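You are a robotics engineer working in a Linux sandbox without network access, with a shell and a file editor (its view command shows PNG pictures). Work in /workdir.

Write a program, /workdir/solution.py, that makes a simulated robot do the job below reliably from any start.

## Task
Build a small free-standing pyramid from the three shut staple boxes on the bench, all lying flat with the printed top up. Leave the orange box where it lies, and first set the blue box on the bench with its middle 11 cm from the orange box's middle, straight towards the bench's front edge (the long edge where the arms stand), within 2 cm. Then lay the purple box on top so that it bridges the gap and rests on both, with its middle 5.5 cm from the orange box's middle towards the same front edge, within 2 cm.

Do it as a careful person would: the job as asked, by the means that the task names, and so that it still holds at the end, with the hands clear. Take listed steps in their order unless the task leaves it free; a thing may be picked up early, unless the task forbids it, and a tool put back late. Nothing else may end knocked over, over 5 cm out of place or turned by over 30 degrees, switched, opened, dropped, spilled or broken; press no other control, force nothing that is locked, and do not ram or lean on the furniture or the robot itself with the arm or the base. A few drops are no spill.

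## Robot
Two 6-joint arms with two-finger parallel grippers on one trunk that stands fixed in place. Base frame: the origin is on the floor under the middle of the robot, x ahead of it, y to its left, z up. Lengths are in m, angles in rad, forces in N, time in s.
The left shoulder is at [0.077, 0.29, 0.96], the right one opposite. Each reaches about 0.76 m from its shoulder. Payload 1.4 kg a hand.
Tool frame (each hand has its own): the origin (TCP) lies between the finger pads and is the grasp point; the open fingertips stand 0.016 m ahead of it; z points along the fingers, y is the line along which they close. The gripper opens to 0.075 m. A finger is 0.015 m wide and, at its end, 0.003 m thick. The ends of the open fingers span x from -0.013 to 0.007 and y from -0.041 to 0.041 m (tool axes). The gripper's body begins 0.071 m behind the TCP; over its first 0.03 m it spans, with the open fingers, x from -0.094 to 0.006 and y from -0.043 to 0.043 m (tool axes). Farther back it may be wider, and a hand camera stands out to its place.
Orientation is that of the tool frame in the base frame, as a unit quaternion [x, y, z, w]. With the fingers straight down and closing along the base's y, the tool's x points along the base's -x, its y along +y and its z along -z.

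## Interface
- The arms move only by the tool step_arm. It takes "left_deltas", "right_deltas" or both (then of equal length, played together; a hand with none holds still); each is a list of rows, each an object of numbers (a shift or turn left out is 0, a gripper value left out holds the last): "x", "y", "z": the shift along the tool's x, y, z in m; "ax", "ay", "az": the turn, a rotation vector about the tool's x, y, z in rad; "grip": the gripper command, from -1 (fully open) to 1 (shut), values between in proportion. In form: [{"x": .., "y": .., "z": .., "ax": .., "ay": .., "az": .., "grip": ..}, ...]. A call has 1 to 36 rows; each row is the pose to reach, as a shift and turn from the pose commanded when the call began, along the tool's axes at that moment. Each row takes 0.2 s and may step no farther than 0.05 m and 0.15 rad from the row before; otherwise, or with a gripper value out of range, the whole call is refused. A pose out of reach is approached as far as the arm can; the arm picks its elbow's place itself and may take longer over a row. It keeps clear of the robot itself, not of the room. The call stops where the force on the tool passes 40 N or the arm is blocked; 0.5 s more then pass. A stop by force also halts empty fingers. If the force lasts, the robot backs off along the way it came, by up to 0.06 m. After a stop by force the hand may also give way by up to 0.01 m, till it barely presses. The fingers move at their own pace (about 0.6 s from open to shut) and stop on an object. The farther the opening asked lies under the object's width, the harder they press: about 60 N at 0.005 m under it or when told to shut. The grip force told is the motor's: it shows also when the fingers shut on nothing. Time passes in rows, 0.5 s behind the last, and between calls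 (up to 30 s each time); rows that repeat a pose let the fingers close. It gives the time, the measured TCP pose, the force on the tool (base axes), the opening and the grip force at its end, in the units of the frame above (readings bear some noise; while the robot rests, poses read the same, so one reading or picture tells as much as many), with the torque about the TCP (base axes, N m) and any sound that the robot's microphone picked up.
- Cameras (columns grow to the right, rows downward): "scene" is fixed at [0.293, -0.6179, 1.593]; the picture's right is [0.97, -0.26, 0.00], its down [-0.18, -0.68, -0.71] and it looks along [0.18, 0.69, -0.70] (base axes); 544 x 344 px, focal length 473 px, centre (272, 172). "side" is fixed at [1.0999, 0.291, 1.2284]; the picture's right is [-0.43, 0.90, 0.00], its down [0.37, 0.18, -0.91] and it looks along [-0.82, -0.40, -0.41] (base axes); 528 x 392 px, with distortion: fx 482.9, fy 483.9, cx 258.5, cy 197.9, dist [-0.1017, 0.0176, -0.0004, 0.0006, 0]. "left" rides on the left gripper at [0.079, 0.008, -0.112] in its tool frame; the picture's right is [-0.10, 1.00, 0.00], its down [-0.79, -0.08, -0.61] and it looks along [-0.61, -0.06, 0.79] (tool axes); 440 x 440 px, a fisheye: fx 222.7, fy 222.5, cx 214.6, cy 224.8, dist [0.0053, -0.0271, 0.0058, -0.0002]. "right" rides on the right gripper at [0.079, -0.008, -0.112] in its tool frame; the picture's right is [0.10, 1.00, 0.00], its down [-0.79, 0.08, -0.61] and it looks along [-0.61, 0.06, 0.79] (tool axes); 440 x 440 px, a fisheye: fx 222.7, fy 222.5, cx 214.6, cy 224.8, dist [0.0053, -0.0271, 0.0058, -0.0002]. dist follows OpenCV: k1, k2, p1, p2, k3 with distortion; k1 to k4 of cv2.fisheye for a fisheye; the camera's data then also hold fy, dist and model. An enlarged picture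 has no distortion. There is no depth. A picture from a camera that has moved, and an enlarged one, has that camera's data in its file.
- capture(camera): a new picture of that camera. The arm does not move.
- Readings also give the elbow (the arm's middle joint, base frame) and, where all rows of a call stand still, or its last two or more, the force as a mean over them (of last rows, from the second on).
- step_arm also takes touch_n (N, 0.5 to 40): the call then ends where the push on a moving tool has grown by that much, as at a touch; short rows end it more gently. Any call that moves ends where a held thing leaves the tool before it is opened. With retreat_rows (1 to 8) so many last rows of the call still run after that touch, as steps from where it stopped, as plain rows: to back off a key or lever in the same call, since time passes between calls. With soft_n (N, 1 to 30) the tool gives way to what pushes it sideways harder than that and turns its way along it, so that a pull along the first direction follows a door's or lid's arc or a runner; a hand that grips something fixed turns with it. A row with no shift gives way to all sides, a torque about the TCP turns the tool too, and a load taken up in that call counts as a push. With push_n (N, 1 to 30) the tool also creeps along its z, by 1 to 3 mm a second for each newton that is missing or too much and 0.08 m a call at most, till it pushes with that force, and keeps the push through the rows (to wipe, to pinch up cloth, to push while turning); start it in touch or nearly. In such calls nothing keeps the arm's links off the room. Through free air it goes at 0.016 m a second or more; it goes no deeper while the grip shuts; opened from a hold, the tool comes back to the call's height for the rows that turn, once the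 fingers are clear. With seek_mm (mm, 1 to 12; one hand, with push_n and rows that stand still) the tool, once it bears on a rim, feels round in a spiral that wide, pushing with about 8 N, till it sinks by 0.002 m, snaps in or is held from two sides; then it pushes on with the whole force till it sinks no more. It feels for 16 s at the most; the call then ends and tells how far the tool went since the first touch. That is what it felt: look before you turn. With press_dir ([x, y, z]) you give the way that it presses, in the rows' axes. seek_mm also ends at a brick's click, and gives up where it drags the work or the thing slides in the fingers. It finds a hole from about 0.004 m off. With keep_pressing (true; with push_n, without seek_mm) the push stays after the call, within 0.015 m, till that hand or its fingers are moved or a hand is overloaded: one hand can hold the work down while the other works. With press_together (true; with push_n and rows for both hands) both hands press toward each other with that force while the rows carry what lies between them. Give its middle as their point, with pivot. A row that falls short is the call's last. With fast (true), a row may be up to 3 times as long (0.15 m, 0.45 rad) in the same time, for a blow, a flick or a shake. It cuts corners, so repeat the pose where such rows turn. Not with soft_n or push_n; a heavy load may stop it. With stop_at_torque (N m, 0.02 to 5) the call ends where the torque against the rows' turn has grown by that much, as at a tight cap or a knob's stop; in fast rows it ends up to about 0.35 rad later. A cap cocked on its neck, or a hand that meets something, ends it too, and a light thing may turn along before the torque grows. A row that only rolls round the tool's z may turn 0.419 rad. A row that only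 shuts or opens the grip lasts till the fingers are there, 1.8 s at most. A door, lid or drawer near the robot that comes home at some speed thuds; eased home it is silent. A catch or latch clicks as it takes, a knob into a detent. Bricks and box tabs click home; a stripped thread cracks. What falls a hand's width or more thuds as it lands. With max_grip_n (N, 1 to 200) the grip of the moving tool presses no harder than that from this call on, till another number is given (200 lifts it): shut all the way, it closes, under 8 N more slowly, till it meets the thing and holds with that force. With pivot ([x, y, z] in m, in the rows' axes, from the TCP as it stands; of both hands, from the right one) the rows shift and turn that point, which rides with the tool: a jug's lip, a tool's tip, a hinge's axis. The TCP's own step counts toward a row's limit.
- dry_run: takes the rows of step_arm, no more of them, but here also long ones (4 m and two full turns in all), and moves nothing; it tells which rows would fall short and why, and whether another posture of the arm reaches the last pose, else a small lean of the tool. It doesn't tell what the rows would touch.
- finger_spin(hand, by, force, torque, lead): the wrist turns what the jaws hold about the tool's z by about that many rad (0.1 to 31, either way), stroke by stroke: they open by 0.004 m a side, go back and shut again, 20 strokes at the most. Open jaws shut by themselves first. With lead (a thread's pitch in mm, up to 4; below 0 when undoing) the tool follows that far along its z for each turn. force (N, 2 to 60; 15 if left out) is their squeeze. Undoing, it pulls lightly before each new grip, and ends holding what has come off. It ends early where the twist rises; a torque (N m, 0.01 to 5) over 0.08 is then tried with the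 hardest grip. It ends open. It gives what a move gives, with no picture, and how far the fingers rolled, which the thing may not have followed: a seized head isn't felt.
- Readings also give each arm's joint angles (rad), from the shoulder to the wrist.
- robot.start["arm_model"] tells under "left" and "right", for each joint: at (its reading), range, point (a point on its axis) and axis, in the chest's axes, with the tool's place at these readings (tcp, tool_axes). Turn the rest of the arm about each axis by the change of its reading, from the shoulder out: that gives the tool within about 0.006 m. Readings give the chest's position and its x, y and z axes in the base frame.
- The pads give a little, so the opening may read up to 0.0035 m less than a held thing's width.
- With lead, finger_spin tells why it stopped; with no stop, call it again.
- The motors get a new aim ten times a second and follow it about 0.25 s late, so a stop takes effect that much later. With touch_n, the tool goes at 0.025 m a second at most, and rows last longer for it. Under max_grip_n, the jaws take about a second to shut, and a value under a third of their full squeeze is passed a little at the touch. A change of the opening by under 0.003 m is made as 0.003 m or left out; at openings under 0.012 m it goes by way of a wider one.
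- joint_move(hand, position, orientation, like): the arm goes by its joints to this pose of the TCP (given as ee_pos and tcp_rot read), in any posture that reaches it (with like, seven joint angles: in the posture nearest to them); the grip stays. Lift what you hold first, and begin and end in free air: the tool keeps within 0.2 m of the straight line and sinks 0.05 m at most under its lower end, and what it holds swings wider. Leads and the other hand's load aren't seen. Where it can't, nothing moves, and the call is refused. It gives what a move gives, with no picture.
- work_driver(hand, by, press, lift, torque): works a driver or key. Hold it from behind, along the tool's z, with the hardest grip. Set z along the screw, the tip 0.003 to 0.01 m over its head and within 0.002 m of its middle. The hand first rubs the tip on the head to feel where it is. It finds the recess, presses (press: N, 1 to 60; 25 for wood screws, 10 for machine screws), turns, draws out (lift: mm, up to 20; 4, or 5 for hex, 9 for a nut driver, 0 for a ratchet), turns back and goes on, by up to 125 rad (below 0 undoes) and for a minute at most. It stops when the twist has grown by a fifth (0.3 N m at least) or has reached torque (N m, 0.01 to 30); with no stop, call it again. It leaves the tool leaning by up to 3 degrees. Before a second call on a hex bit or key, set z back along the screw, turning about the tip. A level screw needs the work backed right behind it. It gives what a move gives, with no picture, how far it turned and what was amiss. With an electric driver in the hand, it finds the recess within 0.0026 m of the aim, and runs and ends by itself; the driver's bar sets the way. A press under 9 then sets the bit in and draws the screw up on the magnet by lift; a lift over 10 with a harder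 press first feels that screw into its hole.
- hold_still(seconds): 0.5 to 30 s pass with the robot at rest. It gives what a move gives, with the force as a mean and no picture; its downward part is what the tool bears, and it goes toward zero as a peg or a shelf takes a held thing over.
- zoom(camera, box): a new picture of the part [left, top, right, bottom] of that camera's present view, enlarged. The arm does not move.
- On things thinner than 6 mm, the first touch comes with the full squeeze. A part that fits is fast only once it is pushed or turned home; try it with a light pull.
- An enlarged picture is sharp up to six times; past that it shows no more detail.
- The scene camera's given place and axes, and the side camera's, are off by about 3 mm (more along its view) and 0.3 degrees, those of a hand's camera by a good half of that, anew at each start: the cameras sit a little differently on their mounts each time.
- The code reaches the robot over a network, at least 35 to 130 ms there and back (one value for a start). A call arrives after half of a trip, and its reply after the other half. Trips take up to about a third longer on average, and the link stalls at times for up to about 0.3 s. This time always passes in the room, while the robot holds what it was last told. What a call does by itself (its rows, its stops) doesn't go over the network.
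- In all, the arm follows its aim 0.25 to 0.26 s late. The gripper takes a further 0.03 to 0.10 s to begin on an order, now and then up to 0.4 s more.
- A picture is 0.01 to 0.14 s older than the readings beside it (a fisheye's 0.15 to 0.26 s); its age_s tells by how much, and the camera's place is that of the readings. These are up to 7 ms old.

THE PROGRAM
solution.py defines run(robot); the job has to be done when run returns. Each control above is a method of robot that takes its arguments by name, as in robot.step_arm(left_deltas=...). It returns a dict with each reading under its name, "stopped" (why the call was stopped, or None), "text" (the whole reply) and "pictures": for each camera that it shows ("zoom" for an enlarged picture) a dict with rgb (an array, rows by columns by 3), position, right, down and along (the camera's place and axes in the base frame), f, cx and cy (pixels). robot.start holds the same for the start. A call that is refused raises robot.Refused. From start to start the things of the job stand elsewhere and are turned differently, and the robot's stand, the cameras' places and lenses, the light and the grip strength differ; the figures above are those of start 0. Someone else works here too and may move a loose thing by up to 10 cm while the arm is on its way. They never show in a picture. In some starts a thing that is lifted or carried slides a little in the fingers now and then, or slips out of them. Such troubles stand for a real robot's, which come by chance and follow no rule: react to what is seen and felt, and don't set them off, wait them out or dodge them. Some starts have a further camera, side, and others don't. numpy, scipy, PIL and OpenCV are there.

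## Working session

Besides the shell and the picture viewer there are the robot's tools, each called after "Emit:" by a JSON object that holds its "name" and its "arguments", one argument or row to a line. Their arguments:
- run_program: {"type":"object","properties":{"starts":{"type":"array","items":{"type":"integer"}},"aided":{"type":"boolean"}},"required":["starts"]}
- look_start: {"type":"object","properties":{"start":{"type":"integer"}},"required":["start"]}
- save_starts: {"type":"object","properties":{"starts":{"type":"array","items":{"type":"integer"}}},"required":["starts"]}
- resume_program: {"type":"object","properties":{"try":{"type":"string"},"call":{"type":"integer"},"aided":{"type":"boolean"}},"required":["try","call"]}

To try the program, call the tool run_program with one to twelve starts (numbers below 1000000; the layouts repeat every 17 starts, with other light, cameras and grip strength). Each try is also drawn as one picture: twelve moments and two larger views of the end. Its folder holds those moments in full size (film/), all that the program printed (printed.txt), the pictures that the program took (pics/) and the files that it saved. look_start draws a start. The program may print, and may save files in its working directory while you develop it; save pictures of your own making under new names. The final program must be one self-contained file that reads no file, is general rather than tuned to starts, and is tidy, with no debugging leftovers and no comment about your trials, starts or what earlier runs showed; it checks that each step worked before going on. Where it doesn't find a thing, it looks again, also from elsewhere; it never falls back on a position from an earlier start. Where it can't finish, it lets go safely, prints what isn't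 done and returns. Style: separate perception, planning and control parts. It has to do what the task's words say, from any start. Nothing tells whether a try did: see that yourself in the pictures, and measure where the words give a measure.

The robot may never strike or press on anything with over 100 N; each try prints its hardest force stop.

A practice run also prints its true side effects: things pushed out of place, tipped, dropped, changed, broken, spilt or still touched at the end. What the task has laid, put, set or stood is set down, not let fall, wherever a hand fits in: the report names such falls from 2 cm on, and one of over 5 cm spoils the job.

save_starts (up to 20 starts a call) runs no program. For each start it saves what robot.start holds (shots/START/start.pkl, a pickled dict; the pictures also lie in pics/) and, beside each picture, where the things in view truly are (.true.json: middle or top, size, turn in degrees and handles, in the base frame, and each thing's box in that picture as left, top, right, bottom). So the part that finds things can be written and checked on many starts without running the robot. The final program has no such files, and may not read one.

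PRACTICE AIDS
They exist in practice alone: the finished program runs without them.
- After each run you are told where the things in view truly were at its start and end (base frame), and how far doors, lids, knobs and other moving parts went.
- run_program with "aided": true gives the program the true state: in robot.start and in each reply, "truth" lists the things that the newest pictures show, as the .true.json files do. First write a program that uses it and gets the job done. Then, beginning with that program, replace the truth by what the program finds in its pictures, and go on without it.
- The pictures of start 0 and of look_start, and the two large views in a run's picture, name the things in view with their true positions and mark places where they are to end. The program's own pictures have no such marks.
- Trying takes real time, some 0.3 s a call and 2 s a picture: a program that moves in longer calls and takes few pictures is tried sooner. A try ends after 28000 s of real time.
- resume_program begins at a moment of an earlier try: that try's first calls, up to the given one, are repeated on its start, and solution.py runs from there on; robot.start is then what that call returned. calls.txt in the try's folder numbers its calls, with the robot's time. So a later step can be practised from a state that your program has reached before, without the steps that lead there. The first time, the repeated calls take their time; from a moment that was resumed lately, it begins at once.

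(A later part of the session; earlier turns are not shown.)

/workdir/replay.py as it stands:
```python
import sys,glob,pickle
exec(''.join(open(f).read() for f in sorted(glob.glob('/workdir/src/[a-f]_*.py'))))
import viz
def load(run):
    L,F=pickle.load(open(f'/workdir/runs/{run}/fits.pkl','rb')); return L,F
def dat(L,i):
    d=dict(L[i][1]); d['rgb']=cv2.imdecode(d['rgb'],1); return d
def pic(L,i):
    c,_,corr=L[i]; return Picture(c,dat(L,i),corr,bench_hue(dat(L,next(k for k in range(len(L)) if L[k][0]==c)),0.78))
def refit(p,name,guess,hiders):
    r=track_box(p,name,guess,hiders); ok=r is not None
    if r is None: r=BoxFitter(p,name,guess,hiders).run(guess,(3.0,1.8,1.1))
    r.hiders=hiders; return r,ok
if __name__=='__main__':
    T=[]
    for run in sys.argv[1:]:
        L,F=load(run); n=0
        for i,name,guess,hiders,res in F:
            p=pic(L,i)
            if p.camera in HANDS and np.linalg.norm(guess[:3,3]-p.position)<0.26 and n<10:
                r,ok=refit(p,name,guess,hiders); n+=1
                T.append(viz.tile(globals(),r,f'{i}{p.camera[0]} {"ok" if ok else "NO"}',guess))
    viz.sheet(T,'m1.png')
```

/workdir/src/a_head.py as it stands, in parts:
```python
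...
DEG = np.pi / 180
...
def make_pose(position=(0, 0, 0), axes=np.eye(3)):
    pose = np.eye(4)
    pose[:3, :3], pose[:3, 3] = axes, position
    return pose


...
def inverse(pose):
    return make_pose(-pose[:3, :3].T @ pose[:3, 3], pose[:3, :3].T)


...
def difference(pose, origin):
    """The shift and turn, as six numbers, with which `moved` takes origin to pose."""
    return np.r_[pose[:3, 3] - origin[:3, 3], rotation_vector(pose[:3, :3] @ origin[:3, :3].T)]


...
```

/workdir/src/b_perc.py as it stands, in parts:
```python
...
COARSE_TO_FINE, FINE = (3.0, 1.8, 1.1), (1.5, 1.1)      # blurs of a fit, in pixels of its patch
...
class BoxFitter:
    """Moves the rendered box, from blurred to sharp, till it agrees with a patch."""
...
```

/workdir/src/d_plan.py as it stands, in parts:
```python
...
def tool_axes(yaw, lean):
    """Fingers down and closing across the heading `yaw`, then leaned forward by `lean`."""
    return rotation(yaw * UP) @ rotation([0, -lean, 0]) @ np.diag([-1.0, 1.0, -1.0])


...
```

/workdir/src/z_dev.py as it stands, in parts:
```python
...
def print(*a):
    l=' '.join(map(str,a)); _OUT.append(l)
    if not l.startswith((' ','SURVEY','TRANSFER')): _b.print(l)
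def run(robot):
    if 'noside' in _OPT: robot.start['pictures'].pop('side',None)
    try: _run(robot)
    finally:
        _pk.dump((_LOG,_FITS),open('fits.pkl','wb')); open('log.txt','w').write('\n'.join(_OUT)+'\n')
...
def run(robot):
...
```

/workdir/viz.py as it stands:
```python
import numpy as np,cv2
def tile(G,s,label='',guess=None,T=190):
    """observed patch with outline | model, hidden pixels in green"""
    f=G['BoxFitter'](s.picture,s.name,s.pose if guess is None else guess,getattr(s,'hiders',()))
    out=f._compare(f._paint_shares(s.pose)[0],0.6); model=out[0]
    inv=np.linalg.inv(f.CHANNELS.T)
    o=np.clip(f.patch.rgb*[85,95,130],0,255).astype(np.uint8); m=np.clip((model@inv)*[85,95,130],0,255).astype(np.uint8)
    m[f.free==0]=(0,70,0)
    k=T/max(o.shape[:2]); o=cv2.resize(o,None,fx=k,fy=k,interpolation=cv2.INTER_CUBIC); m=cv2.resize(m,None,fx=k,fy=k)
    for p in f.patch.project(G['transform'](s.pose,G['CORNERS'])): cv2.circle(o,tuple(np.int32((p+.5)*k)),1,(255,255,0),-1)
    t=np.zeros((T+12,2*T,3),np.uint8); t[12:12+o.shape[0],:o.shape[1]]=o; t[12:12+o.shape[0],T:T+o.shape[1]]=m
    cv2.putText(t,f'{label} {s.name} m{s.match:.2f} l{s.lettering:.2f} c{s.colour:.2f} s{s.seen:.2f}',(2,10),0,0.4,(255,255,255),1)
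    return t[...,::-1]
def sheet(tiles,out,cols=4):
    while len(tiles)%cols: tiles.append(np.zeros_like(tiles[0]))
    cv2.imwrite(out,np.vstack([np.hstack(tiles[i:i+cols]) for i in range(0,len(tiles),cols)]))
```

View /workdir/m1.png

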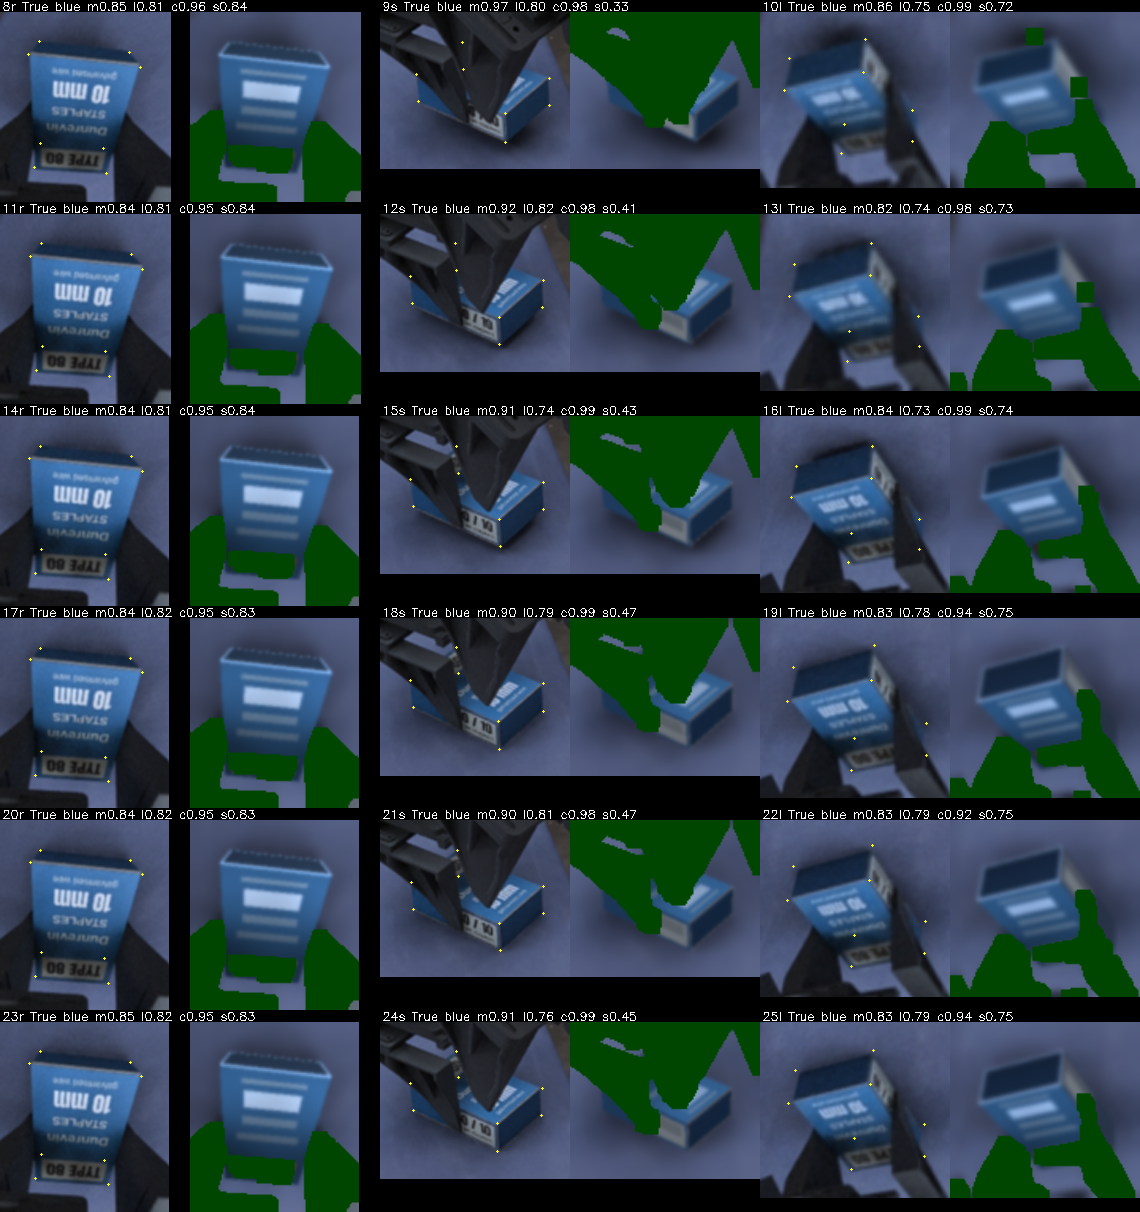

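```bash
cd /workdir; export OMP_NUM_THREADS=1 OPENBLAS_NUM_THREADS=1; grep -n "TRANSFER\|Trouble\|SCRAMBLE" runs/019_start59/log.txt; sed -n 252,342p runs/019_start59/log.txt | cut -c1-170 | grep -v "^      \(blue\|orange\)"
```

```text
7:SCRAMBLE blue [361 100 799] -43 True
67:SCRAMBLE purple [381 333 799] -49 True
131:TRANSFER ('purple', 'left', 'lean 0', '[0.0 0.0 7.0]', np.False_, '[380.0 440.0 799.2]')
200:TRANSFER ('blue', 'left', 'lean 0', '[0.0 0.0 7.0]', np.False_, False)
273:TRANSFER ('purple', 'left', 'lean 0', '[0.0 0.0 7.0]', np.False_, False)
384:Trouble: the purple box does not come to rest in its place
391:TRANSFER ('purple', 'left', 'lean 5', '[0.0 0.0 7.0]', np.False_, False)
  t182.3 l move->[412 326 803] err [2.1 -0.4 2.5][0.0 -0.1 0.2] F[0.9, 0.5, 0.3] el 1.60 op 0.0627 gf 11.1 touch 
  t183.2 l move->[412 326 801] err [1.9 -0.1 2.5][0.0 -0.2 0.2] F[3.9, -0.2, 3.8] el 1.61 op 0.0627 gf 11.0 touch 
  crept, left 0.0
  LOOK le:b(0.86,0.78,1.0) le:p(0.93,0.89,0.9) sc:o(0.94,0.87,1.0) sc:p(0.92,0.84,1.0) ri:b(0.90,0.90,0.5) ri:o(0.89,0.89,0.9) ri:p(0.97,0.92,0.6)
      purple [380.8 442.7 799.2][-0.1 0.1 1.9] lv 0
      E l[5.8 4.7 3.1][-0.9 -3.1 0.6] r[-0.4 4.2 5.7][0.7 -2.8 1.6]
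  open 0.0746 [2.1, -0.3, 2.2]
  t187.0 l move->[413 324 814] err [-4.3 0.3 -9.4][-0.1 1.0 0.1] F[2.9, -0.1, -1.3] el 1.61 op 0.0746 gf 0.1 touch 
  t188.2 l move->[413 324 816] err [-3.2 -0.5 -3.6][-0.0 0.7 -0.2] F[0.2, -0.3, -2.1] el 1.60 op 0.0746 gf 0.0 touch 
  t189.4 l move->[413 324 823] err [1.4 0.1 0.1][-0.1 -0.1 -0.1] F[0.2, 0.2, -2.9] el 1.57 op 0.0746 gf 0.1 touch 
  t190.6 l move->[413 324 834] err [0.4 -0.5 -0.2][-0.0 0.1 -0.1] F[1.2, -0.3, -2.5] el 1.56 op 0.0746 gf 0.0 touch 
  crept, left -0.8
  t192.2 l move->[416 325 933] err [5.3 -0.8 0.4][-0.1 -0.1 -0.1] F[0.3, 0.6, -2.5] el 1.26 op 0.0746 gf 0.1  
  LOOK sc:o(0.96,0.86,1.0) sc:b(0.94,0.85,0.8) sc:p(0.93,0.80,1.0) ri:b(0.90,0.83,1.0) ri:o(0.95,0.78,0.9) ri:p(0.97,0.83,0.7) le:b(0.95,0.88,1.0) le:p(0.94,0.86,1.0) le:
      purple [381.9 441.2 799.3][0.0 0.2 1.6] lv 0
      E l[9.0 5.0 1.3][-0.4 -2.4 0.9] r[-3.7 3.6 6.8][0.7 -2.7 1.2]
SURVEY missing set() z 0.7842 front [-1000.0 8.2 0.0] t 192.2 cpu 40
TRANSFER ('purple', 'left', 'lean 0', '[0.0 0.0 7.0]', np.False_, False)
  t195.6 r move->[351 -37 1079] err [4.4 2.3 1.6][0.2 -0.1 0.8] F[-2.9, -2.8, -2.4] el 1.41 op 0.075 gf 0.1  
  t197.3 l move->[382 441 906] err [3.6 0.3 6.1][0.4 -0.5 0.2] F[7.4, 2.0, 0.4] el 1.49 op 0.0746 gf 0.0  
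  LOOK le:p(0.94,0.84,1.0) le:b(0.95,0.88,0.8) sc:o(0.96,0.89,1.0) sc:b(0.95,0.90,0.9) sc:p(0.92,0.83,0.9) ri:b(0.91,0.93,1.0) ri:o(0.94,0.91,0.9) ri:p(0.89,0.89,0.9)
      purple [380.5 441.1 799.1][0.1 0.0 1.5] lv 0
      E l[6.7 6.0 1.3][0.2 -2.1 0.8] r[-2.7 6.3 5.4][0.2 -1.3 1.6]
  t200.3 l move->[381 441 844] err [-0.9 0.5 8.0][0.9 -1.2 0.2] F[-0.5, -0.3, 2.1] el 1.69 op 0.0746 gf 0.0  
  LOOK le:p(0.93,0.83,1.0)
      purple [380.9 442.9 799.2][-0.0 -0.0 1.8] lv 0
      E l[6.8 6.7 2.7][0.6 -2.1 0.8]
  t201.6 l move->[381 443 844] err [-3.9 -1.8 -3.8][-0.3 0.8 -0.5] F[-1.6, -1.0, -0.5] el 1.68 op 0.0746 gf 0.1  
  LOOK le:p(0.92,0.82,1.0)
      purple [380.8 441.8 799.2][0.0 -0.0 2.0] lv 0 in l tool [-4.1 -1.2 41.0] lean -0.9
      E l[6.6 6.1 2.1][0.3 -2.0 0.9]
  t203.1 l move->[381 442 829] err [3.4 1.6 3.2][-0.2 -0.6 -0.5] F[0.7, 0.2, 1.7] el 1.68 op 0.0746 gf 0.0 touch 
  t204.3 l move->[381 442 821] err [-1.4 -0.5 -0.6][-0.3 -0.1 0.2] F[-0.1, -0.4, 1.6] el 1.71 op 0.0746 gf 0.0 touch 
  t205.5 l move->[381 442 810] err [-0.1 -0.2 0.7][0.0 -0.3 0.1] F[0.5, 0.3, 2.2] el 1.72 op 0.0746 gf 0.2 touch 
  t206.4 l move->[381 442 805] err [-1.3 -0.0 -1.4][0.0 0.3 0.1] F[-1.9, -0.7, 2.4] el 1.73 op 0.0746 gf 0.1 touch 
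  crept, left -2.4
  LOOK le:p(0.85,0.76,1.0)
      purple [382.6 442.1 799.2][-0.0 -0.0 1.5] lv 0 in l tool [-3.5 0.5 6.3] lean -0.5
      E l[6.2 6.9 3.9][0.7 -1.8 0.9]
  shut 0.0629 7.6 [-0.1, -0.6, 0.4]
  t210.3 l move->[378 443 822] err [-2.7 -1.4 -8.6][-0.5 1.3 -0.1] F[-0.3, 1.0, -1.8] el 1.71 op 0.0629 gf 8.0  
  t211.4 l move->[378 443 822] err [1.2 0.3 1.8][0.2 -0.2 -0.1] F[1.6, -0.1, -2.1] el 1.70 op 0.0629 gf 8.0  
  t212.8 l move->[402 411 822] err [1.5 1.3 5.5][0.5 -0.8 0.3] F[-4.9, -0.5, 0.1] el 1.64 op 0.0629 gf 7.8  
  t213.7 l move->[402 411 822] err [0.5 -0.2 1.9][0.2 -0.3 0.0] F[-3.3, 0.0, 1.0] el 1.64 op 0.0629 gf 7.1  
  LOOK le:p(0.80,0.72,1.0) le:b(0.95,0.89,0.6) sc:o(0.96,0.89,1.0) sc:b(0.94,0.89,0.8) ri:b(0.91,0.92,1.0) ri:p(0.85,0.89,0.5) ri:o(0.94,0.91,0.9)
      purple [405.8 410.9 818.4][0.2 -2.2 1.8] lv None in l tool [-5.2 0.8 4.6] lean -2.0
      E l[4.3 7.5 3.3][0.1 -2.3 1.2] r[-1.3 5.5 5.3][0.3 -1.2 1.8]
  t216.8 l move->[400 412 846] err [-3.0 -0.7 -9.2][-0.5 1.6 0.0] F[-1.1, 0.0, -2.4] el 1.59 op 0.0629 gf 8.0  
  t217.9 l move->[400 412 846] err [1.0 -0.0 1.3][0.0 -0.1 0.0] F[-1.6, 0.3, -1.7] el 1.59 op 0.0629 gf 7.7  
  t220.1 l move->[463 325 846] err [0.9 0.4 5.7][0.2 -1.6 -0.2] F[-4.8, -0.1, 1.9] el 1.24 op 0.0629 gf 7.6  
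  t221.0 l move->[463 325 846] err [-0.7 -0.3 -0.3][0.1 0.4 0.1] F[-5.7, 0.4, -0.7] el 1.20 op 0.0629 gf 7.4  
  LOOK le:b(0.91,0.84,0.6) sc:o(0.93,0.85,0.6) ri:p(0.88,0.90,0.6) ri:b(0.83,0.86,0.8) ri:o(0.88,0.87,0.6)
      purple [467.9 319.6 841.9][-1.1 2.0 -0.6] lv None in l tool [-3.6 3.9 3.6] lean 0.8
      E l[6.5 6.6 2.9][-1.5 -3.6 2.1] r[-1.0 3.6 6.7][0.2 -1.4 1.9]
  t223.9 l move->[468 327 841] err [1.0 -1.9 -1.9][-0.6 0.5 -0.1] F[2.5, 0.3, 1.5] el 1.23 op 0.0629 gf 7.9  
  LOOK le:b(0.92,0.84,0.6) sc:o(0.92,0.84,0.6) ri:p(0.86,0.90,0.6) ri:b(0.85,0.88,0.7) ri:o(0.89,0.87,0.5)
      purple [473.1 320.8 835.3][-0.2 0.1 -0.4] lv None in l tool [-4.6 3.6 5.3] lean 1.6
      E l[6.3 5.6 5.0][-2.4 -4.7 2.4] r[-1.7 2.4 6.2][0.3 -1.6 1.8]
  t227.3 l move->[468 327 833] err [-0.2 -1.0 1.9][0.1 -0.1 0.0] F[2.2, -0.4, 1.8] el 1.25 op 0.0629 gf 7.8 touch 
  crept, left 0.9
  LOOK le:b(0.92,0.84,0.6) sc:o(0.93,0.85,0.6) ri:p(0.84,0.88,0.6) ri:b(0.86,0.91,0.7) ri:o(0.90,0.88,0.5)
      purple [468.1 314.2 832.8][-0.6 0.8 -0.2] lv None in l tool [-1.1 10.2 2.1] lean 2.8
      E l[5.3 4.0 5.4][-2.7 -5.1 2.5] r[-3.2 2.4 6.3][0.2 -1.8 1.9]
  t230.6 l move->[471 333 839] err [-3.1 -2.0 -3.4][-0.4 0.5 0.0] F[-2.7, -1.1, -0.8] el 1.25 op 0.0629 gf 7.9  
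  LOOK le:b(0.93,0.85,0.6) sc:o(0.89,0.81,0.6) ri:p(0.85,0.89,0.6) ri:b(0.87,0.91,0.7) ri:o(0.89,0.87,0.5)
      purple [471.0 323.4 833.0][-0.3 -0.9 -0.9] lv None in l tool [-2.8 7.9 2.2] lean 1.5
      E l[5.2 3.9 4.8][-3.1 -5.1 2.6] r[-2.5 1.9 5.9][0.3 -1.6 1.9]
  t233.6 l move->[470 331 829] err [2.0 1.3 5.4][0.3 -1.1 -0.2] F[-3.7, -0.5, -0.4] el 1.23 op 0.0629 gf 7.7 touch 
  t234.5 l move->[470 331 829] err [2.2 1.2 5.0][0.3 -0.6 -0.3] F[-4.6, 0.7, 1.6] el 1.21 op 0.0629 gf 8.0 touch 
  t235.5 l move->[470 331 829] err [2.0 1.5 4.9][0.2 -0.6 0.2] F[3.5, 0.5, 4.2] el 1.22 op 0.0629 gf 8.0 touch 
  t236.5 l move->[470 331 829] err [1.7 0.4 3.8][0.2 -0.7 0.0] F[3.6, 0.5, 7.8] el 1.22 op 0.0629 gf 7.8 touch 
  t238.0 l move->[479 335 853] err [-6.8 -3.3 -18.7][-0.9 2.9 0.2] F[4.5, 0.7, 0.3] el 1.22 op 0.0629 gf 7.5  
  crept, left 3.7
  LOOK le:p(0.79,0.55,1.0) le:b(0.93,0.85,0.6) sc:o(0.93,0.85,0.6) ri:p(0.85,0.89,0.6) ri:b(0.86,0.90,0.7) ri:o(0.89,0.87,0.5)
```

```bash
cd /workdir; export OMP_NUM_THREADS=1 OPENBLAS_NUM_THREADS=1; python3 - <<'E'
from replay import *
L,F=load('019_start59')
T=[]
for i,name,guess,hiders,res in F:
    if name=='purple' and L[i][0]=='left' and res is None and np.linalg.norm(guess[:3,3]-pic(L,i).position)<0.2:
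        p=pic(L,i); r,ok=refit(p,name,guess,hiders)
        print(i,ok,'m%.2f l%.2f c%.2f s%.2f'%(r.match,r.lettering,r.colour,r.seen))
        T.append(viz.tile(globals(),r,f'{i}{L[i][0][0]} {ok}',guess))
viz.sheet(T[:9],'m1.png',3)
E
```

```text
100 False m0.66 l0.25 c0.73 s0.97
103 False m0.65 l0.24 c0.71 s0.96
106 False m0.65 l0.22 c0.72 s0.97
109 False m0.66 l0.24 c0.72 s0.97
115 False m0.65 l0.20 c0.74 s0.97
118 False m0.65 l0.23 c0.72 s0.97
121 False m0.54 l0.15 c0.60 s0.94
```

View /workdir/m1.png

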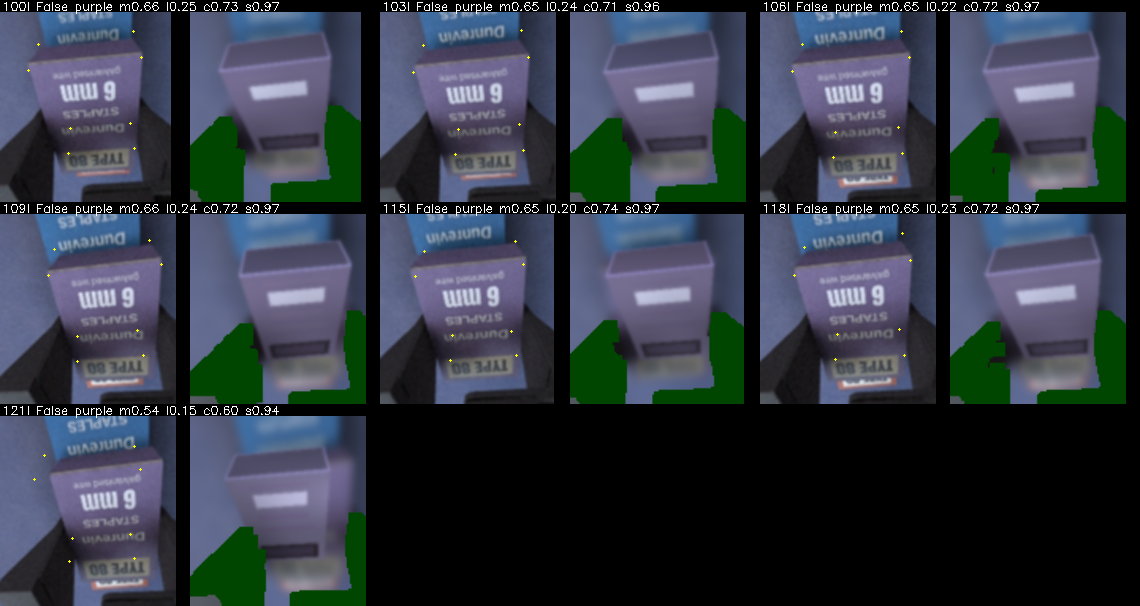

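```bash
cd /workdir; export OMP_NUM_THREADS=1 OPENBLAS_NUM_THREADS=1; python3 - <<'E'
from replay import *
L,F=load('019_start59')
T=[]
for i,name,guess,hiders,res in F:
    if name=='purple' and L[i][0]=='left' and 90<i<125 and np.linalg.norm(guess[:3,3]-pic(L,i).position)<0.2:
        p=pic(L,i); r=BoxFitter(p,name,guess,hiders).run(guess,FINE); r.hiders=hiders
        print(i,res is not None,r.good,'m%.2f l%.2f c%.2f s%.2f'%(r.match,r.lettering,r.colour,r.seen),np.round(difference(r.pose,guess)*np.repeat((1000,1/DEG),3),1))
        T.append(viz.tile(globals(),r,f'{i}{L[i][0][0]} {r.good}',guess))
viz.sheet(T[:12],'m1.png',3)
E
```

```text
94 True True m0.93 l0.83 c0.94 s0.97 [ 0.3  0.7 -1.2 -0.5 -0.   0.3]
95 True True m0.92 l0.82 c0.94 s0.97 [ 0.2 -0.2  0.2  0.3 -0.1  0.2]
96 True True m0.85 l0.76 c0.90 s0.97 [ 2.2 -0.5 -1.7 -0.4 -0.2 -0.6]
97 True True m0.80 l0.72 c0.89 s0.96 [ 2.3 -0.6 -2.   0.1 -2.1  0.8]
100 False False m0.77 l0.47 c0.87 s0.96 [-2.3  2.3 -2.2  6.3  6.4  3.1]
103 False False m0.78 l0.49 c0.88 s0.96 [ 1.1  4.8 -3.8  4.8  1.9  3.7]
106 False False m0.76 l0.45 c0.85 s0.94 [-3.3  5.6  0.9  6.8  3.9  5.7]
109 False False m0.53 l0.25 c0.63 s0.95 [ 0.5 -0.6 -4.7  6.2  3.9  3.3]
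112 True True m0.79 l0.55 c0.89 s0.96 [ 1.6  7.  -3.6 -0.4  0.3  2.5]
115 False False m0.78 l0.52 c0.88 s0.96 [ 0.6  2.4 -0.4  4.9 -0.4  2.7]
118 False False m0.77 l0.45 c0.85 s0.94 [-3.   6.6  1.3  7.4  2.8  5.5]
121 False False m0.54 l0.24 c0.65 s0.94 [ 2.5  0.1 -7.6  5.7  3.3  3.2]
```

View /workdir/m1.png

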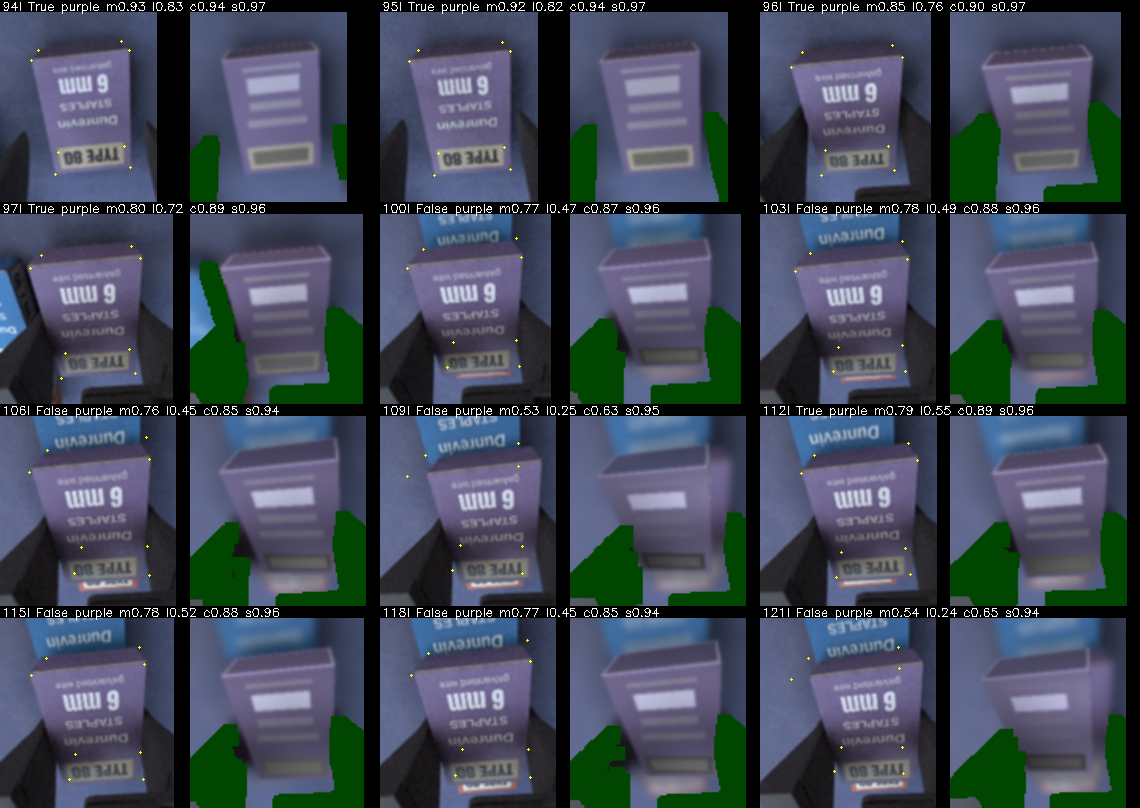

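```bash
cd /workdir; grep -n "TRANSFER\|Trouble\|INJECT\|NOTE" runs/018_start63/log.txt | cut -c1-220; awk '/TRANSFER \(.purple/{f=1} f' runs/018_start63/log.txt | cut -c1-200 | sed -n 1,75p
```

```text
9:INJECT belief blue [420 -164 799]
25:INJECT belief orange [640 16 799]
41:TRANSFER ('blue', 'right', 'lean 30', '[0.0 0.0 7.0]', np.False_, False)
109:TRANSFER ('purple', 'left', 'lean 40', '[0.0 0.0 7.0]', np.False_, False)
132:Trouble: the fingers do not get down round the purple box
139:TRANSFER ('purple', 'right', 'lean 40', '[0.0 0.0 7.0]', np.False_, False)
TRANSFER ('purple', 'left', 'lean 40', '[0.0 0.0 7.0]', np.False_, False)
  t86.1 r move->[465 -244 1063] err [-6.5 4.2 10.3][-0.0 -1.0 -0.4] F[-3.0, 0.2, -1.2] el 1.20 op 0.0746 gf 0.1  
  t89.7 l move->[258 83 884] err [-14.1 9.7 1.5][0.3 0.7 -0.7] F[-0.4, 2.9, -0.5] el 2.45 op 0.0749 gf 0.0  
  LOOK le:p(0.96,0.79,1.0) le:b(0.94,0.77,0.9) le:o(0.98,0.70,0.4) sc:p(0.96,0.88,0.8) sc:b(0.96,0.91,0.8) sc:o(0.97,0.90,0.8) ri:b(0.92,0.89,1.0) ri:o(0.96,0.88,0.9) ri:p(0.93,0.87,0.9)
      blue [486.3 8.3 800.0][-0.1 0.1 0.4] lv 0
      orange [593.4 9.8 799.9][0.0 0.1 0.2] lv 0
      purple [322.1 81.9 800.0][-0.0 -0.1 0.1] lv 0
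      E l[4.7 -2.8 10.5][-2.4 -1.8 2.4] r[1.1 11.6 7.4][0.7 -0.2 -0.3]
  t93.4 l move->[322 82 845] err [-2.6 -1.7 1.2][-0.0 -0.9 0.7] F[-1.8, 1.5, 0.7] el 2.35 op 0.0749 gf 0.1  
  LOOK le:p(0.92,0.78,1.0)
      purple [322.5 81.6 799.9][-0.0 -0.0 0.2] lv 0 in l tool [-3.3 -1.1 46.5] lean 40.5
      E l[4.5 -2.9 10.6][-1.9 -1.5 2.3]
  t94.8 l move->[323 82 835] err [3.1 -3.3 2.7][-0.3 -0.2 -0.1] F[-1.3, -0.7, 2.0] el 2.35 op 0.0749 gf 0.1 touch 
  t95.6 l move->[323 82 827] err [2.9 -3.2 8.2][-0.4 -0.2 0.0] F[-0.7, -0.6, 2.2] el 2.36 op 0.0749 gf 0.0 touch 
  t96.3 l move->[323 82 824] err [2.9 -3.1 11.0][-0.4 -0.2 0.0] F[-1.1, 0.0, 2.0] el 2.36 op 0.0749 gf 0.0 touch 
  t97.1 l move->[323 82 824] err [2.9 -3.1 10.9][-0.3 -0.2 0.1] F[-0.9, -0.9, 2.0] el 2.36 op 0.0749 gf 0.0 touch 
  t99.0 l move->[334 69 866] err [-0.8 1.5 -8.7][1.0 1.0 -0.3] F[2.3, -2.9, -1.5] el 2.28 op 0.0749 gf 0.0  
  crept, left 49.9
  t100.2 l move->[333 71 868] err [-0.1 -0.4 -1.1][0.0 0.1 -0.1] F[0.7, 0.2, -3.4] el 2.26 op 0.0749 gf 0.1 touch 
  t101.4 l move->[333 71 878] err [0.1 0.4 -0.6][-0.1 0.1 -0.1] F[0.7, -0.3, -2.9] el 2.24 op 0.0749 gf 0.0 touch 
  t102.6 l move->[333 71 888] err [-0.4 -0.1 0.8][-0.3 -0.3 0.1] F[1.3, -0.1, -3.9] el 2.22 op 0.0749 gf 0.0 touch 
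  crept, left -1.8
  t104.2 l move->[289 71 979] err [3.2 -1.4 0.9][-0.3 0.4 -0.2] F[0.1, 2.6, -4.2] el 2.01 op 0.0749 gf 0.2  
Trouble: the fingers do not get down round the purple box
  LOOK sc:p(0.96,0.86,0.8) sc:b(0.95,0.90,0.8) sc:o(0.97,0.88,0.8) ri:b(0.93,0.88,0.9) ri:o(0.96,0.84,0.9) ri:p(0.95,0.87,0.9) le:p(0.94,0.83,1.0) le:b(0.93,0.80,1.0) le:o(0.97,0.81,0.6)
      blue [487.1 10.7 800.0][-0.0 0.1 0.3] lv 0
      orange [594.1 12.2 799.9][-0.1 0.1 0.3] lv 0
      purple [323.1 83.8 800.0][-0.1 -0.1 0.1] lv 0
      E l[5.7 -1.7 9.1][-1.9 -1.7 2.6] r[0.3 15.1 6.5][0.8 -0.5 -0.4]
SURVEY missing set() z 0.785 front [-1000.0 0.7 0.0] t 104.2 cpu 30
TRANSFER ('purple', 'right', 'lean 40', '[0.0 0.0 7.0]', np.False_, False)
  t108.8 l move->[361 275 1074] err [9.3 -10.5 9.0][-0.5 0.5 0.8] F[-2.3, -1.1, -2.2] el 1.62 op 0.0749 gf 0.1  
  t112.8 r move->[259 84 883] err [2.7 -10.9 1.1][-0.2 0.1 0.9] F[0.4, -2.9, 1.7] el 1.77 op 0.0746 gf 0.0  
  LOOK ri:p(0.94,0.78,1.0) ri:b(0.93,0.67,0.8) ri:o(0.98,0.76,0.4) sc:p(0.96,0.88,0.8) sc:b(0.96,0.91,0.8) sc:o(0.97,0.90,0.8) le:p(0.95,0.84,0.8) le:b(0.92,0.87,0.8) le:o(0.98,0.87,0.7)
      blue [488.0 11.7 799.9][-0.0 0.1 0.2] lv 0
      orange [595.3 12.7 800.0][-0.1 0.1 0.2] lv 0
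      purple [324.1 85.2 800.0][0.0 -0.0 -0.0] lv 0
      E l[2.8 -3.3 2.8][-0.4 -1.8 2.7] r[5.4 3.6 3.0][0.6 1.0 -0.4]
  t116.0 r move->[324 85 845] err [-1.2 -2.4 1.1][-0.4 0.0 -0.3] F[-1.8, -3.7, 0.0] el 1.65 op 0.0746 gf 0.0  
  LOOK ri:p(0.90,0.77,1.0)
      purple [326.3 84.5 799.9][-0.0 -0.0 -0.5] lv 0 in r tool [-3.8 -1.6 46.7] lean 39.3
      E r[5.0 3.6 3.6][0.9 1.6 -0.4]
  t117.4 r move->[326 85 836] err [-0.5 2.5 1.3][0.4 0.2 -0.1] F[-1.5, -2.4, 0.5] el 1.65 op 0.0746 gf 0.0 touch 
  t118.6 r move->[326 85 826] err [2.8 3.0 4.1][0.8 -0.2 -0.2] F[-0.4, 0.4, 3.0] el 1.67 op 0.0746 gf 0.0 touch 
  t119.8 r move->[326 85 819] err [0.6 -0.6 0.7][0.0 -0.2 -0.1] F[-0.4, 0.5, 1.7] el 1.69 op 0.0746 gf 0.0 touch 
  t121.0 r move->[326 85 809] err [0.7 -1.0 -0.3][-0.3 0.0 -0.1] F[-0.2, -0.9, 1.3] el 1.69 op 0.0746 gf 0.0 touch 
  t121.8 r move->[326 85 804] err [0.7 -1.1 4.0][-0.3 0.0 -0.1] F[0.0, -0.2, 0.8] el 1.69 op 0.0746 gf 0.1 touch 
  t122.6 r move->[326 85 804] err [0.7 -1.1 4.0][-0.3 0.0 -0.1] F[-0.4, -0.4, 1.9] el 1.69 op 0.0746 gf 0.1 touch 
  t123.7 r move->[328 81 816] err [-2.2 -1.5 -7.9][-0.3 0.3 0.1] F[-1.6, -1.0, -0.4] el 1.69 op 0.0746 gf 0.2  
  crept, left 1.4
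  LOOK ri:p(0.91,0.55,1.0)
      purple [336.7 82.2 799.9][0.0 -0.0 -0.6] lv 0 in r tool [-10.4 -2.5 10.4] lean 39.6
      E r[5.0 3.6 5.6][0.9 1.6 -0.4]
  t125.3 r move->[337 82 807] err [1.7 2.0 7.0][-0.1 -0.4 0.1] F[-0.2, 0.1, 1.8] el 1.68 op 0.0746 gf 0.0  
  LOOK ri:p(0.88,0.55,1.0)
      purple [333.8 82.1 800.0][0.0 -0.0 -0.5] lv 0 in r tool [4.6 2.1 14.2] lean 40.3
      E r[4.8 3.5 6.0][0.8 1.8 -0.3]
  t126.9 r move->[334 82 807] err [3.0 1.1 2.5][0.2 -0.4 0.2] F[-0.4, -0.1, 2.9] el 1.70 op 0.0746 gf 0.1  
  LOOK ri:p(0.90,0.55,1.0)
      purple [335.7 82.3 800.0][0.0 -0.0 -0.5] lv 0 in r tool [1.0 0.9 9.7] lean 40.3
      E r[4.7 3.5 6.1][0.8 1.9 -0.3]
  shut 0.0627 10.6 [-0.6, 0.6, 2.4]
  t130.7 r move->[337 84 827] err [-3.0 -6.4 -14.3][-1.3 0.8 -0.0] F[0.8, 1.2, -2.5] el 1.70 op 0.0627 gf 10.4  
  t132.1 r move->[337 84 827] err [-2.0 -1.1 -0.9][-0.7 0.4 -0.0] F[1.0, -1.8, -2.3] el 1.67 op 0.0627 gf 9.8  
  t133.4 r move->[371 70 827] err [-2.0 1.2 2.6][-0.1 -0.4 -0.1] F[-0.9, -1.4, -1.6] el 1.67 op 0.0627 gf 10.5  
  LOOK ri:p(0.91,0.55,1.0) ri:b(0.98,0.55,0.3) sc:p(0.93,0.81,0.3) sc:b(0.96,0.91,0.8) sc:o(0.97,0.90,0.8) le:b(0.94,0.89,0.6) le:o(0.97,0.88,0.8)
      blue [488.3 9.8 800.0][-0.1 0.2 0.2] lv 0
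      orange [595.4 11.0 799.9][-0.1 -0.0 0.2] lv 0
      purple [355.2 72.5 822.8][-0.4 0.2 -0.5] lv None in r tool [11.8 -0.9 6.1] lean 40.7
      E l[3.3 -3.7 4.8][-0.4 -1.6 2.7] r[2.6 3.5 5.2][0.6 1.9 -0.2]
  t136.6 r move->[383 66 824] err [1.3 0.8 6.6][0.7 0.1 -0.2] F[-3.7, -3.7, -0.9] el 1.67 op 0.0627 gf 10.6  
  t137.7 r move->[383 66 824] err [3.6 5.3 7.2][1.6 -0.8 0.2] F[-2.9, -5.4, 2.1] el 1.67 op 0.0627 gf 10.7  
  t138.9 r move->[383 66 824] err [0.4 0.6 0.7][0.1 -0.0 0.2] F[-0.6, -0.6, 1.3] el 1.67 op 0.0627 gf 10.3  
  LOOK ri:p(0.93,0.55,1.0) ri:b(0.99,0.55,0.3) sc:p(0.94,0.81,0.3) sc:b(0.96,0.91,0.8) sc:o(0.97,0.90,0.8) le:p(0.92,0.81,0.3) le:b(0.94,0.88,0.5) le:o(0.97,0.88,0.7)
      blue [487.4 10.3 800.0][-0.1 0.2 0.2] lv 0
```

```bash
cd /workdir; grep -n " 9[3-6]\.. s" runs/018_start63/calls.txt; cat > solution.py <<'E'
import numpy as np
from scipy.spatial.transform import Rotation
def run(robot):
    s=robot.start
    R=Rotation.from_quat(s['left_tcp_rot']).as_matrix(); print(s['left_ee_pos'],s['left_tcp_rot'])
    def row(v): return dict(zip('xyz',map(float,R.T@np.array(v))))
    for rows in ([row((0,0,-0.01)),row((0,0,-0.02)),row((0,0,-0.03)),row((0,0,-0.04))],
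                 [row((0.01,0,-0.04))],[row((0.02,0,-0.04))],[row((0.03,0,-0.04))],[row((0.05,0,-0.04))],
                 [row((-0.02,0,0.0))],[row((-0.02,0,0.03))],[row((-0.06,0,0.04))],[row((0,0.2,-0.04))],[row((0.6,0,-0.04))]):
        r=robot.dry_run(left_deltas=rows)
        print({k:v for k,v in r.items() if k!='pictures'})
E
```

```text
76:76 93.4 s step_arm
77:77 93.5 s capture
78:78 94.8 s step_arm
79:79 95.6 s step_arm
80:80 96.3 s step_arm
```

Emit:
{"name": "resume_program", "arguments": {
  "try": "018_start63",
  "call": 78
}}

```text
start 63: the program ran to its end; ended at 95 s after 10 calls; force stops 0; side effects: none; picture: runs/020_start63/film.png
truly, at the start (base frame, m): stock staple box middle [0.358, -0.188, 0.795], turned -90.0 degrees; main bench top [0.76, -0.46, 0.78], turned -90.0 degrees; stock staple box middle [0.32, 0.08, 0.795], turned -90.0 degrees; stock staple box flap middle [0.31, -0.188, 0.798], turned to -0.0 degrees (shut 0.0, open 90.0); stock staple box flap middle [0.272, 0.08, 0.798], turned to -0.0 degrees (shut 0.0, open 90.0); stock staple box flap middle [0.546, 0.006, 0.798], turned to -0.0 degrees (shut 0.0, open 90.0); stock staple box middle [0.594, 0.006, 0.795], turned -90.0 degrees; staple strip middle [0.629, -0.452, 0.783], turned 172.0 degrees; staple strip middle [0.663, -0.405, 0.783], turned 143.0 degrees; staple strip middle [0.635, -0.464, 0.788], turned -155.0 degrees; staple strip middle [0.646, -0.475, 0.789], turned -153.0 degrees
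truly, at the end (base frame, m): stock staple box middle [0.486, 0.005, 0.795], turned -90.0 degrees; main bench top [0.76, -0.46, 0.78], turned -90.0 degrees; stock staple box middle [0.32, 0.08, 0.795], turned -90.0 degrees; stock staple box flap middle [0.272, 0.08, 0.798], turned to -0.0 degrees (shut 0.0, open 90.0); stock staple box flap middle [0.438, 0.005, 0.798], turned to -0.0 degrees (shut 0.0, open 90.0); stock staple box flap middle [0.546, 0.006, 0.798], turned to -0.0 degrees (shut 0.0, open 90.0); stock staple box middle [0.594, 0.006, 0.795], turned -90.0 degrees; staple strip middle [0.663, -0.405, 0.783], turned 143.0 degrees; staple strip middle [0.629, -0.452, 0.783], turned 172.0 degrees; staple strip middle [0.635, -0.464, 0.788], turned -155.0 degrees; staple strip middle [0.646, -0.475, 0.789], turned -153.0 degrees; staple strip middle [0.673, -0.463, 0.783], turned 172.0 degrees; staple strip middle [0.66, -0.485, 0.783], turned 177.0 degrees; staple strip middle [0.646, -0.509, 0.783], turned -174.0 degrees; staple strip middle [0.658, -0.523, 0.787], turned -135.0 degrees
truly, parts that move: stock staple box flap turns from 0 (shut) to 90 (open) degrees: -0 at the start, -0 to -0 on the way, -0 at the end; stock staple box flap turns from 0 (shut) to 90 (open) degrees: -0 at the start, -0 to -0 on the way, -0 at the end; stock staple box flap turns from 0 (shut) to 90 (open) degrees: -0 at the start, -0 to -0 on the way, -0 at the end; magazine cover slides from 0 (shut) to 95 (open) mm: 0 at the start, 0 to 0 on the way, 0 at the end; stapler trigger turns from 0 (shut) to 17 (open) degrees: -0 at the start, -0 to -0 on the way, -0 at the end; orange stapler catch slides from 0 (shut) to 10 (open) mm: -0 at the start, -0 to -0 on the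 way, -0 at the end; stock staple box flap turns from 0 (shut) to 90 (open) degrees: -0 at the start, -0 to -0 on the way, -0 at the end; stock staple box flap turns from 0 (shut) to 90 (open) degrees: -0 at the start, -0 to -0 on the way, -0 at the end
[0.3212, 0.0811, 0.8275] [0.023, 0.943, 0.006, 0.332]
{'stopped': None, 'text': 'every row is in reach', 'every row is in reach': ''}
{'stopped': None, 'text': 'every row is in reach', 'every row is in reach': ''}
{'stopped': None, 'text': 'every row is in reach', 'every row is in reach': ''}
{'stopped': None, 'text': 'every row is in reach', 'every row is in reach': ''}
{'stopped': None, 'text': 'every row is in reach', 'every row is in reach': ''}
{'stopped': None, 'text': "left hand would fall short: row 1 (row 1: the arm would meet the robot's body; short by 0.02 m and 0.0 rad; no clear posture reaches the last pose from here; it does with the tool turned by [-0.14, 0.192, -0.105] rad about the base axes)", 'left hand would fall short': "row 1 (row 1: the arm would meet the robot's body; short by 0.02 m and 0.0 rad; no clear posture reaches the last pose from here; it does with the tool turned by [-0.14, 0.192, -0.105] rad about the base axes)"}
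{'stopped': None, 'text': 'every row is in reach', 'every row is in reach': ''}
{'stopped': None, 'text': 'every row is in reach', 'every row is in reach': ''}
{'stopped': None, 'text': 'every row is in reach', 'every row is in reach': ''}
{'stopped': None, 'text': 'left hand would fall short: row 1 (row 1: the arm is stretched; short by 0.259 m and 0.0 rad; no clear posture reaches the last pose from here)', 'left hand would fall short': 'row 1 (row 1: the arm is stretched; short by 0.259 m and 0.0 rad; no clear posture reaches the last pose from here)'}
```

```bash
cd /workdir; cat src/a_head.py src/d_plan.py > solution.py; cat >> solution.py <<'E'
def run(robot):
    s=robot.start; out=[]
    P=make_pose(s['left_ee_pos'],Rotation.from_quat(s['left_tcp_rot']).as_matrix())
    print(s['chest position'])
    def row(T): return dict(zip(("x","y","z","ax","ay","az"),map(float,difference(inverse(P)@T,np.eye(4)))))
    for y in (0.0,0.12,0.3,0.5):
      for lean in (0,15,30,40,50):
        line=[]
        for z in (0.80,0.83,0.86,0.89,0.92):
            A=tool_axes(0,lean*DEG); xs=np.arange(0.42,0.14,-0.01)
            rows=[row(make_pose((0.42,y,0.95),A))]+[row(make_pose((x,y,z),A)) for x in xs]
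            t=robot.dry_run(left_deltas=rows)['text']
            import re
            m=re.search(r'\(row (\d+): ([^;]*);',t)
            line.append(f"{xs[int(m[1])-2]:.2f}{'b' if 'body' in m[2] else m[2][:25]}" if m else 'ok')
        print(y,lean,line)
E
```

```text
(no output)
```

Emit:
{"name": "run_program", "arguments": {
  "starts": [0]
}}

```text
start 0: the program ran to its end; ended at 5 s after 100 calls; force stops 0; side effects: none; picture: runs/021_start0/film.png
truly, at the start (base frame, m): stock staple box middle [0.56, -0.164, 0.795], turned -90.0 degrees; main bench top [0.81, -0.46, 0.78], turned -90.0 degrees; stock staple box middle [0.539, 0.165, 0.795], turned -90.0 degrees; stock staple box flap middle [0.491, 0.165, 0.798], turned to -0.0 degrees (shut 0.0, open 90.0); seat wadding middle [0.329, -0.779, 0.841], its own corners [[0.405, -0.63, 0.852], [0.231, -0.9, 0.854], [0.231, -0.957, 0.829], [0.442, -0.611, 0.829]], 86% lying open; stock staple box flap middle [0.634, 0.049, 0.798], turned to -0.0 degrees (shut 0.0, open 90.0); stock staple box flap middle [0.512, -0.164, 0.798], turned to -0.0 degrees (shut 0.0, open 90.0); stock staple box middle [0.682, 0.049, 0.795], turned -90.0 degrees
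truly, at the end (base frame, m): stock staple box middle [0.56, -0.164, 0.795], turned -90.0 degrees; main bench top [0.81, -0.46, 0.78], turned -90.0 degrees; stock staple box middle [0.539, 0.165, 0.795], turned -90.0 degrees; stock staple box flap middle [0.491, 0.165, 0.798], turned to -0.0 degrees (shut 0.0, open 90.0); seat wadding middle [0.329, -0.779, 0.841], its own corners [[0.405, -0.63, 0.852], [0.231, -0.9, 0.854], [0.231, -0.957, 0.829], [0.442, -0.611, 0.829]], 86% lying open; stock staple box flap middle [0.634, 0.049, 0.798], turned to -0.0 degrees (shut 0.0, open 90.0); stock staple box flap middle [0.512, -0.164, 0.798], turned to -0.0 degrees (shut 0.0, open 90.0); stock staple box middle [0.682, 0.049, 0.795], turned -90.0 degrees
truly, parts that move: stock staple box flap turns from 0 (shut) to 90 (open) degrees: -0 at the start, -0 to -0 on the way, -0 at the end; stock staple box flap turns from 0 (shut) to 90 (open) degrees: -0 at the start, -0 to -0 on the way, -0 at the end; stock staple box flap turns from 0 (shut) to 90 (open) degrees: -0 at the start, -0 to -0 on the way, -0 at the end
[-0.0001, -0.0001, 0.9599]
0.0 0 ['0.15joint 4 at its end (1 is ', '0.15joint 4 at its end (1 is ', '0.15joint 4 at its end (1 is ', '0.15joint 4 at its end (1 is ', '0.15joint 4 at its end (1 is ']
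0.0 15 ['0.18b', '0.17b', '0.16b', 'ok', 'ok']
0.0 30 ['0.31b', '0.18b', '0.16b', 'ok', 'ok']
0.0 40 ['0.31b', '0.31b', '0.16b', 'ok', 'ok']
0.0 50 ['0.32b', '0.32b', '0.22b', 'ok', 'ok']
0.12 0 ['0.16b', '0.16b', '0.16b', 'ok', 'ok']
0.12 15 ['0.18b', '0.17b', '0.16b', 'ok', 'ok']
0.12 30 ['0.31b', '0.18b', '0.16b', 'ok', 'ok']
0.12 40 ['0.31b', '0.31b', '0.16b', 'ok', 'ok']
0.12 50 ['0.32b', '0.32b', '0.22b', 'ok', 'ok']
0.3 0 ['0.21b', '0.22b', '0.22b', '0.21b', '0.19b']
0.3 15 ['0.23b', '0.24b', '0.25b', '0.24b', '0.23b']
0.3 30 ['0.31b', '0.25b', '0.26b', '0.27b', '0.27b']
0.3 40 ['0.31b', '0.31b', '0.25b', '0.27b', '0.28b']
0.3 50 ['0.32b', '0.32b', '0.26b', '0.26b', '0.28b']
0.5 0 ['ok', 'ok', 'ok', 'ok', 'ok']
0.5 15 ['ok', 'ok', 'ok', 'ok', 'ok']
0.5 30 ['ok', 'ok', 'ok', 'ok', 'ok']
0.5 40 ['ok', 'ok', 'ok', 'ok', 'ok']
0.5 50 ['ok', 'ok', 'ok', 'ok', 'ok']
```

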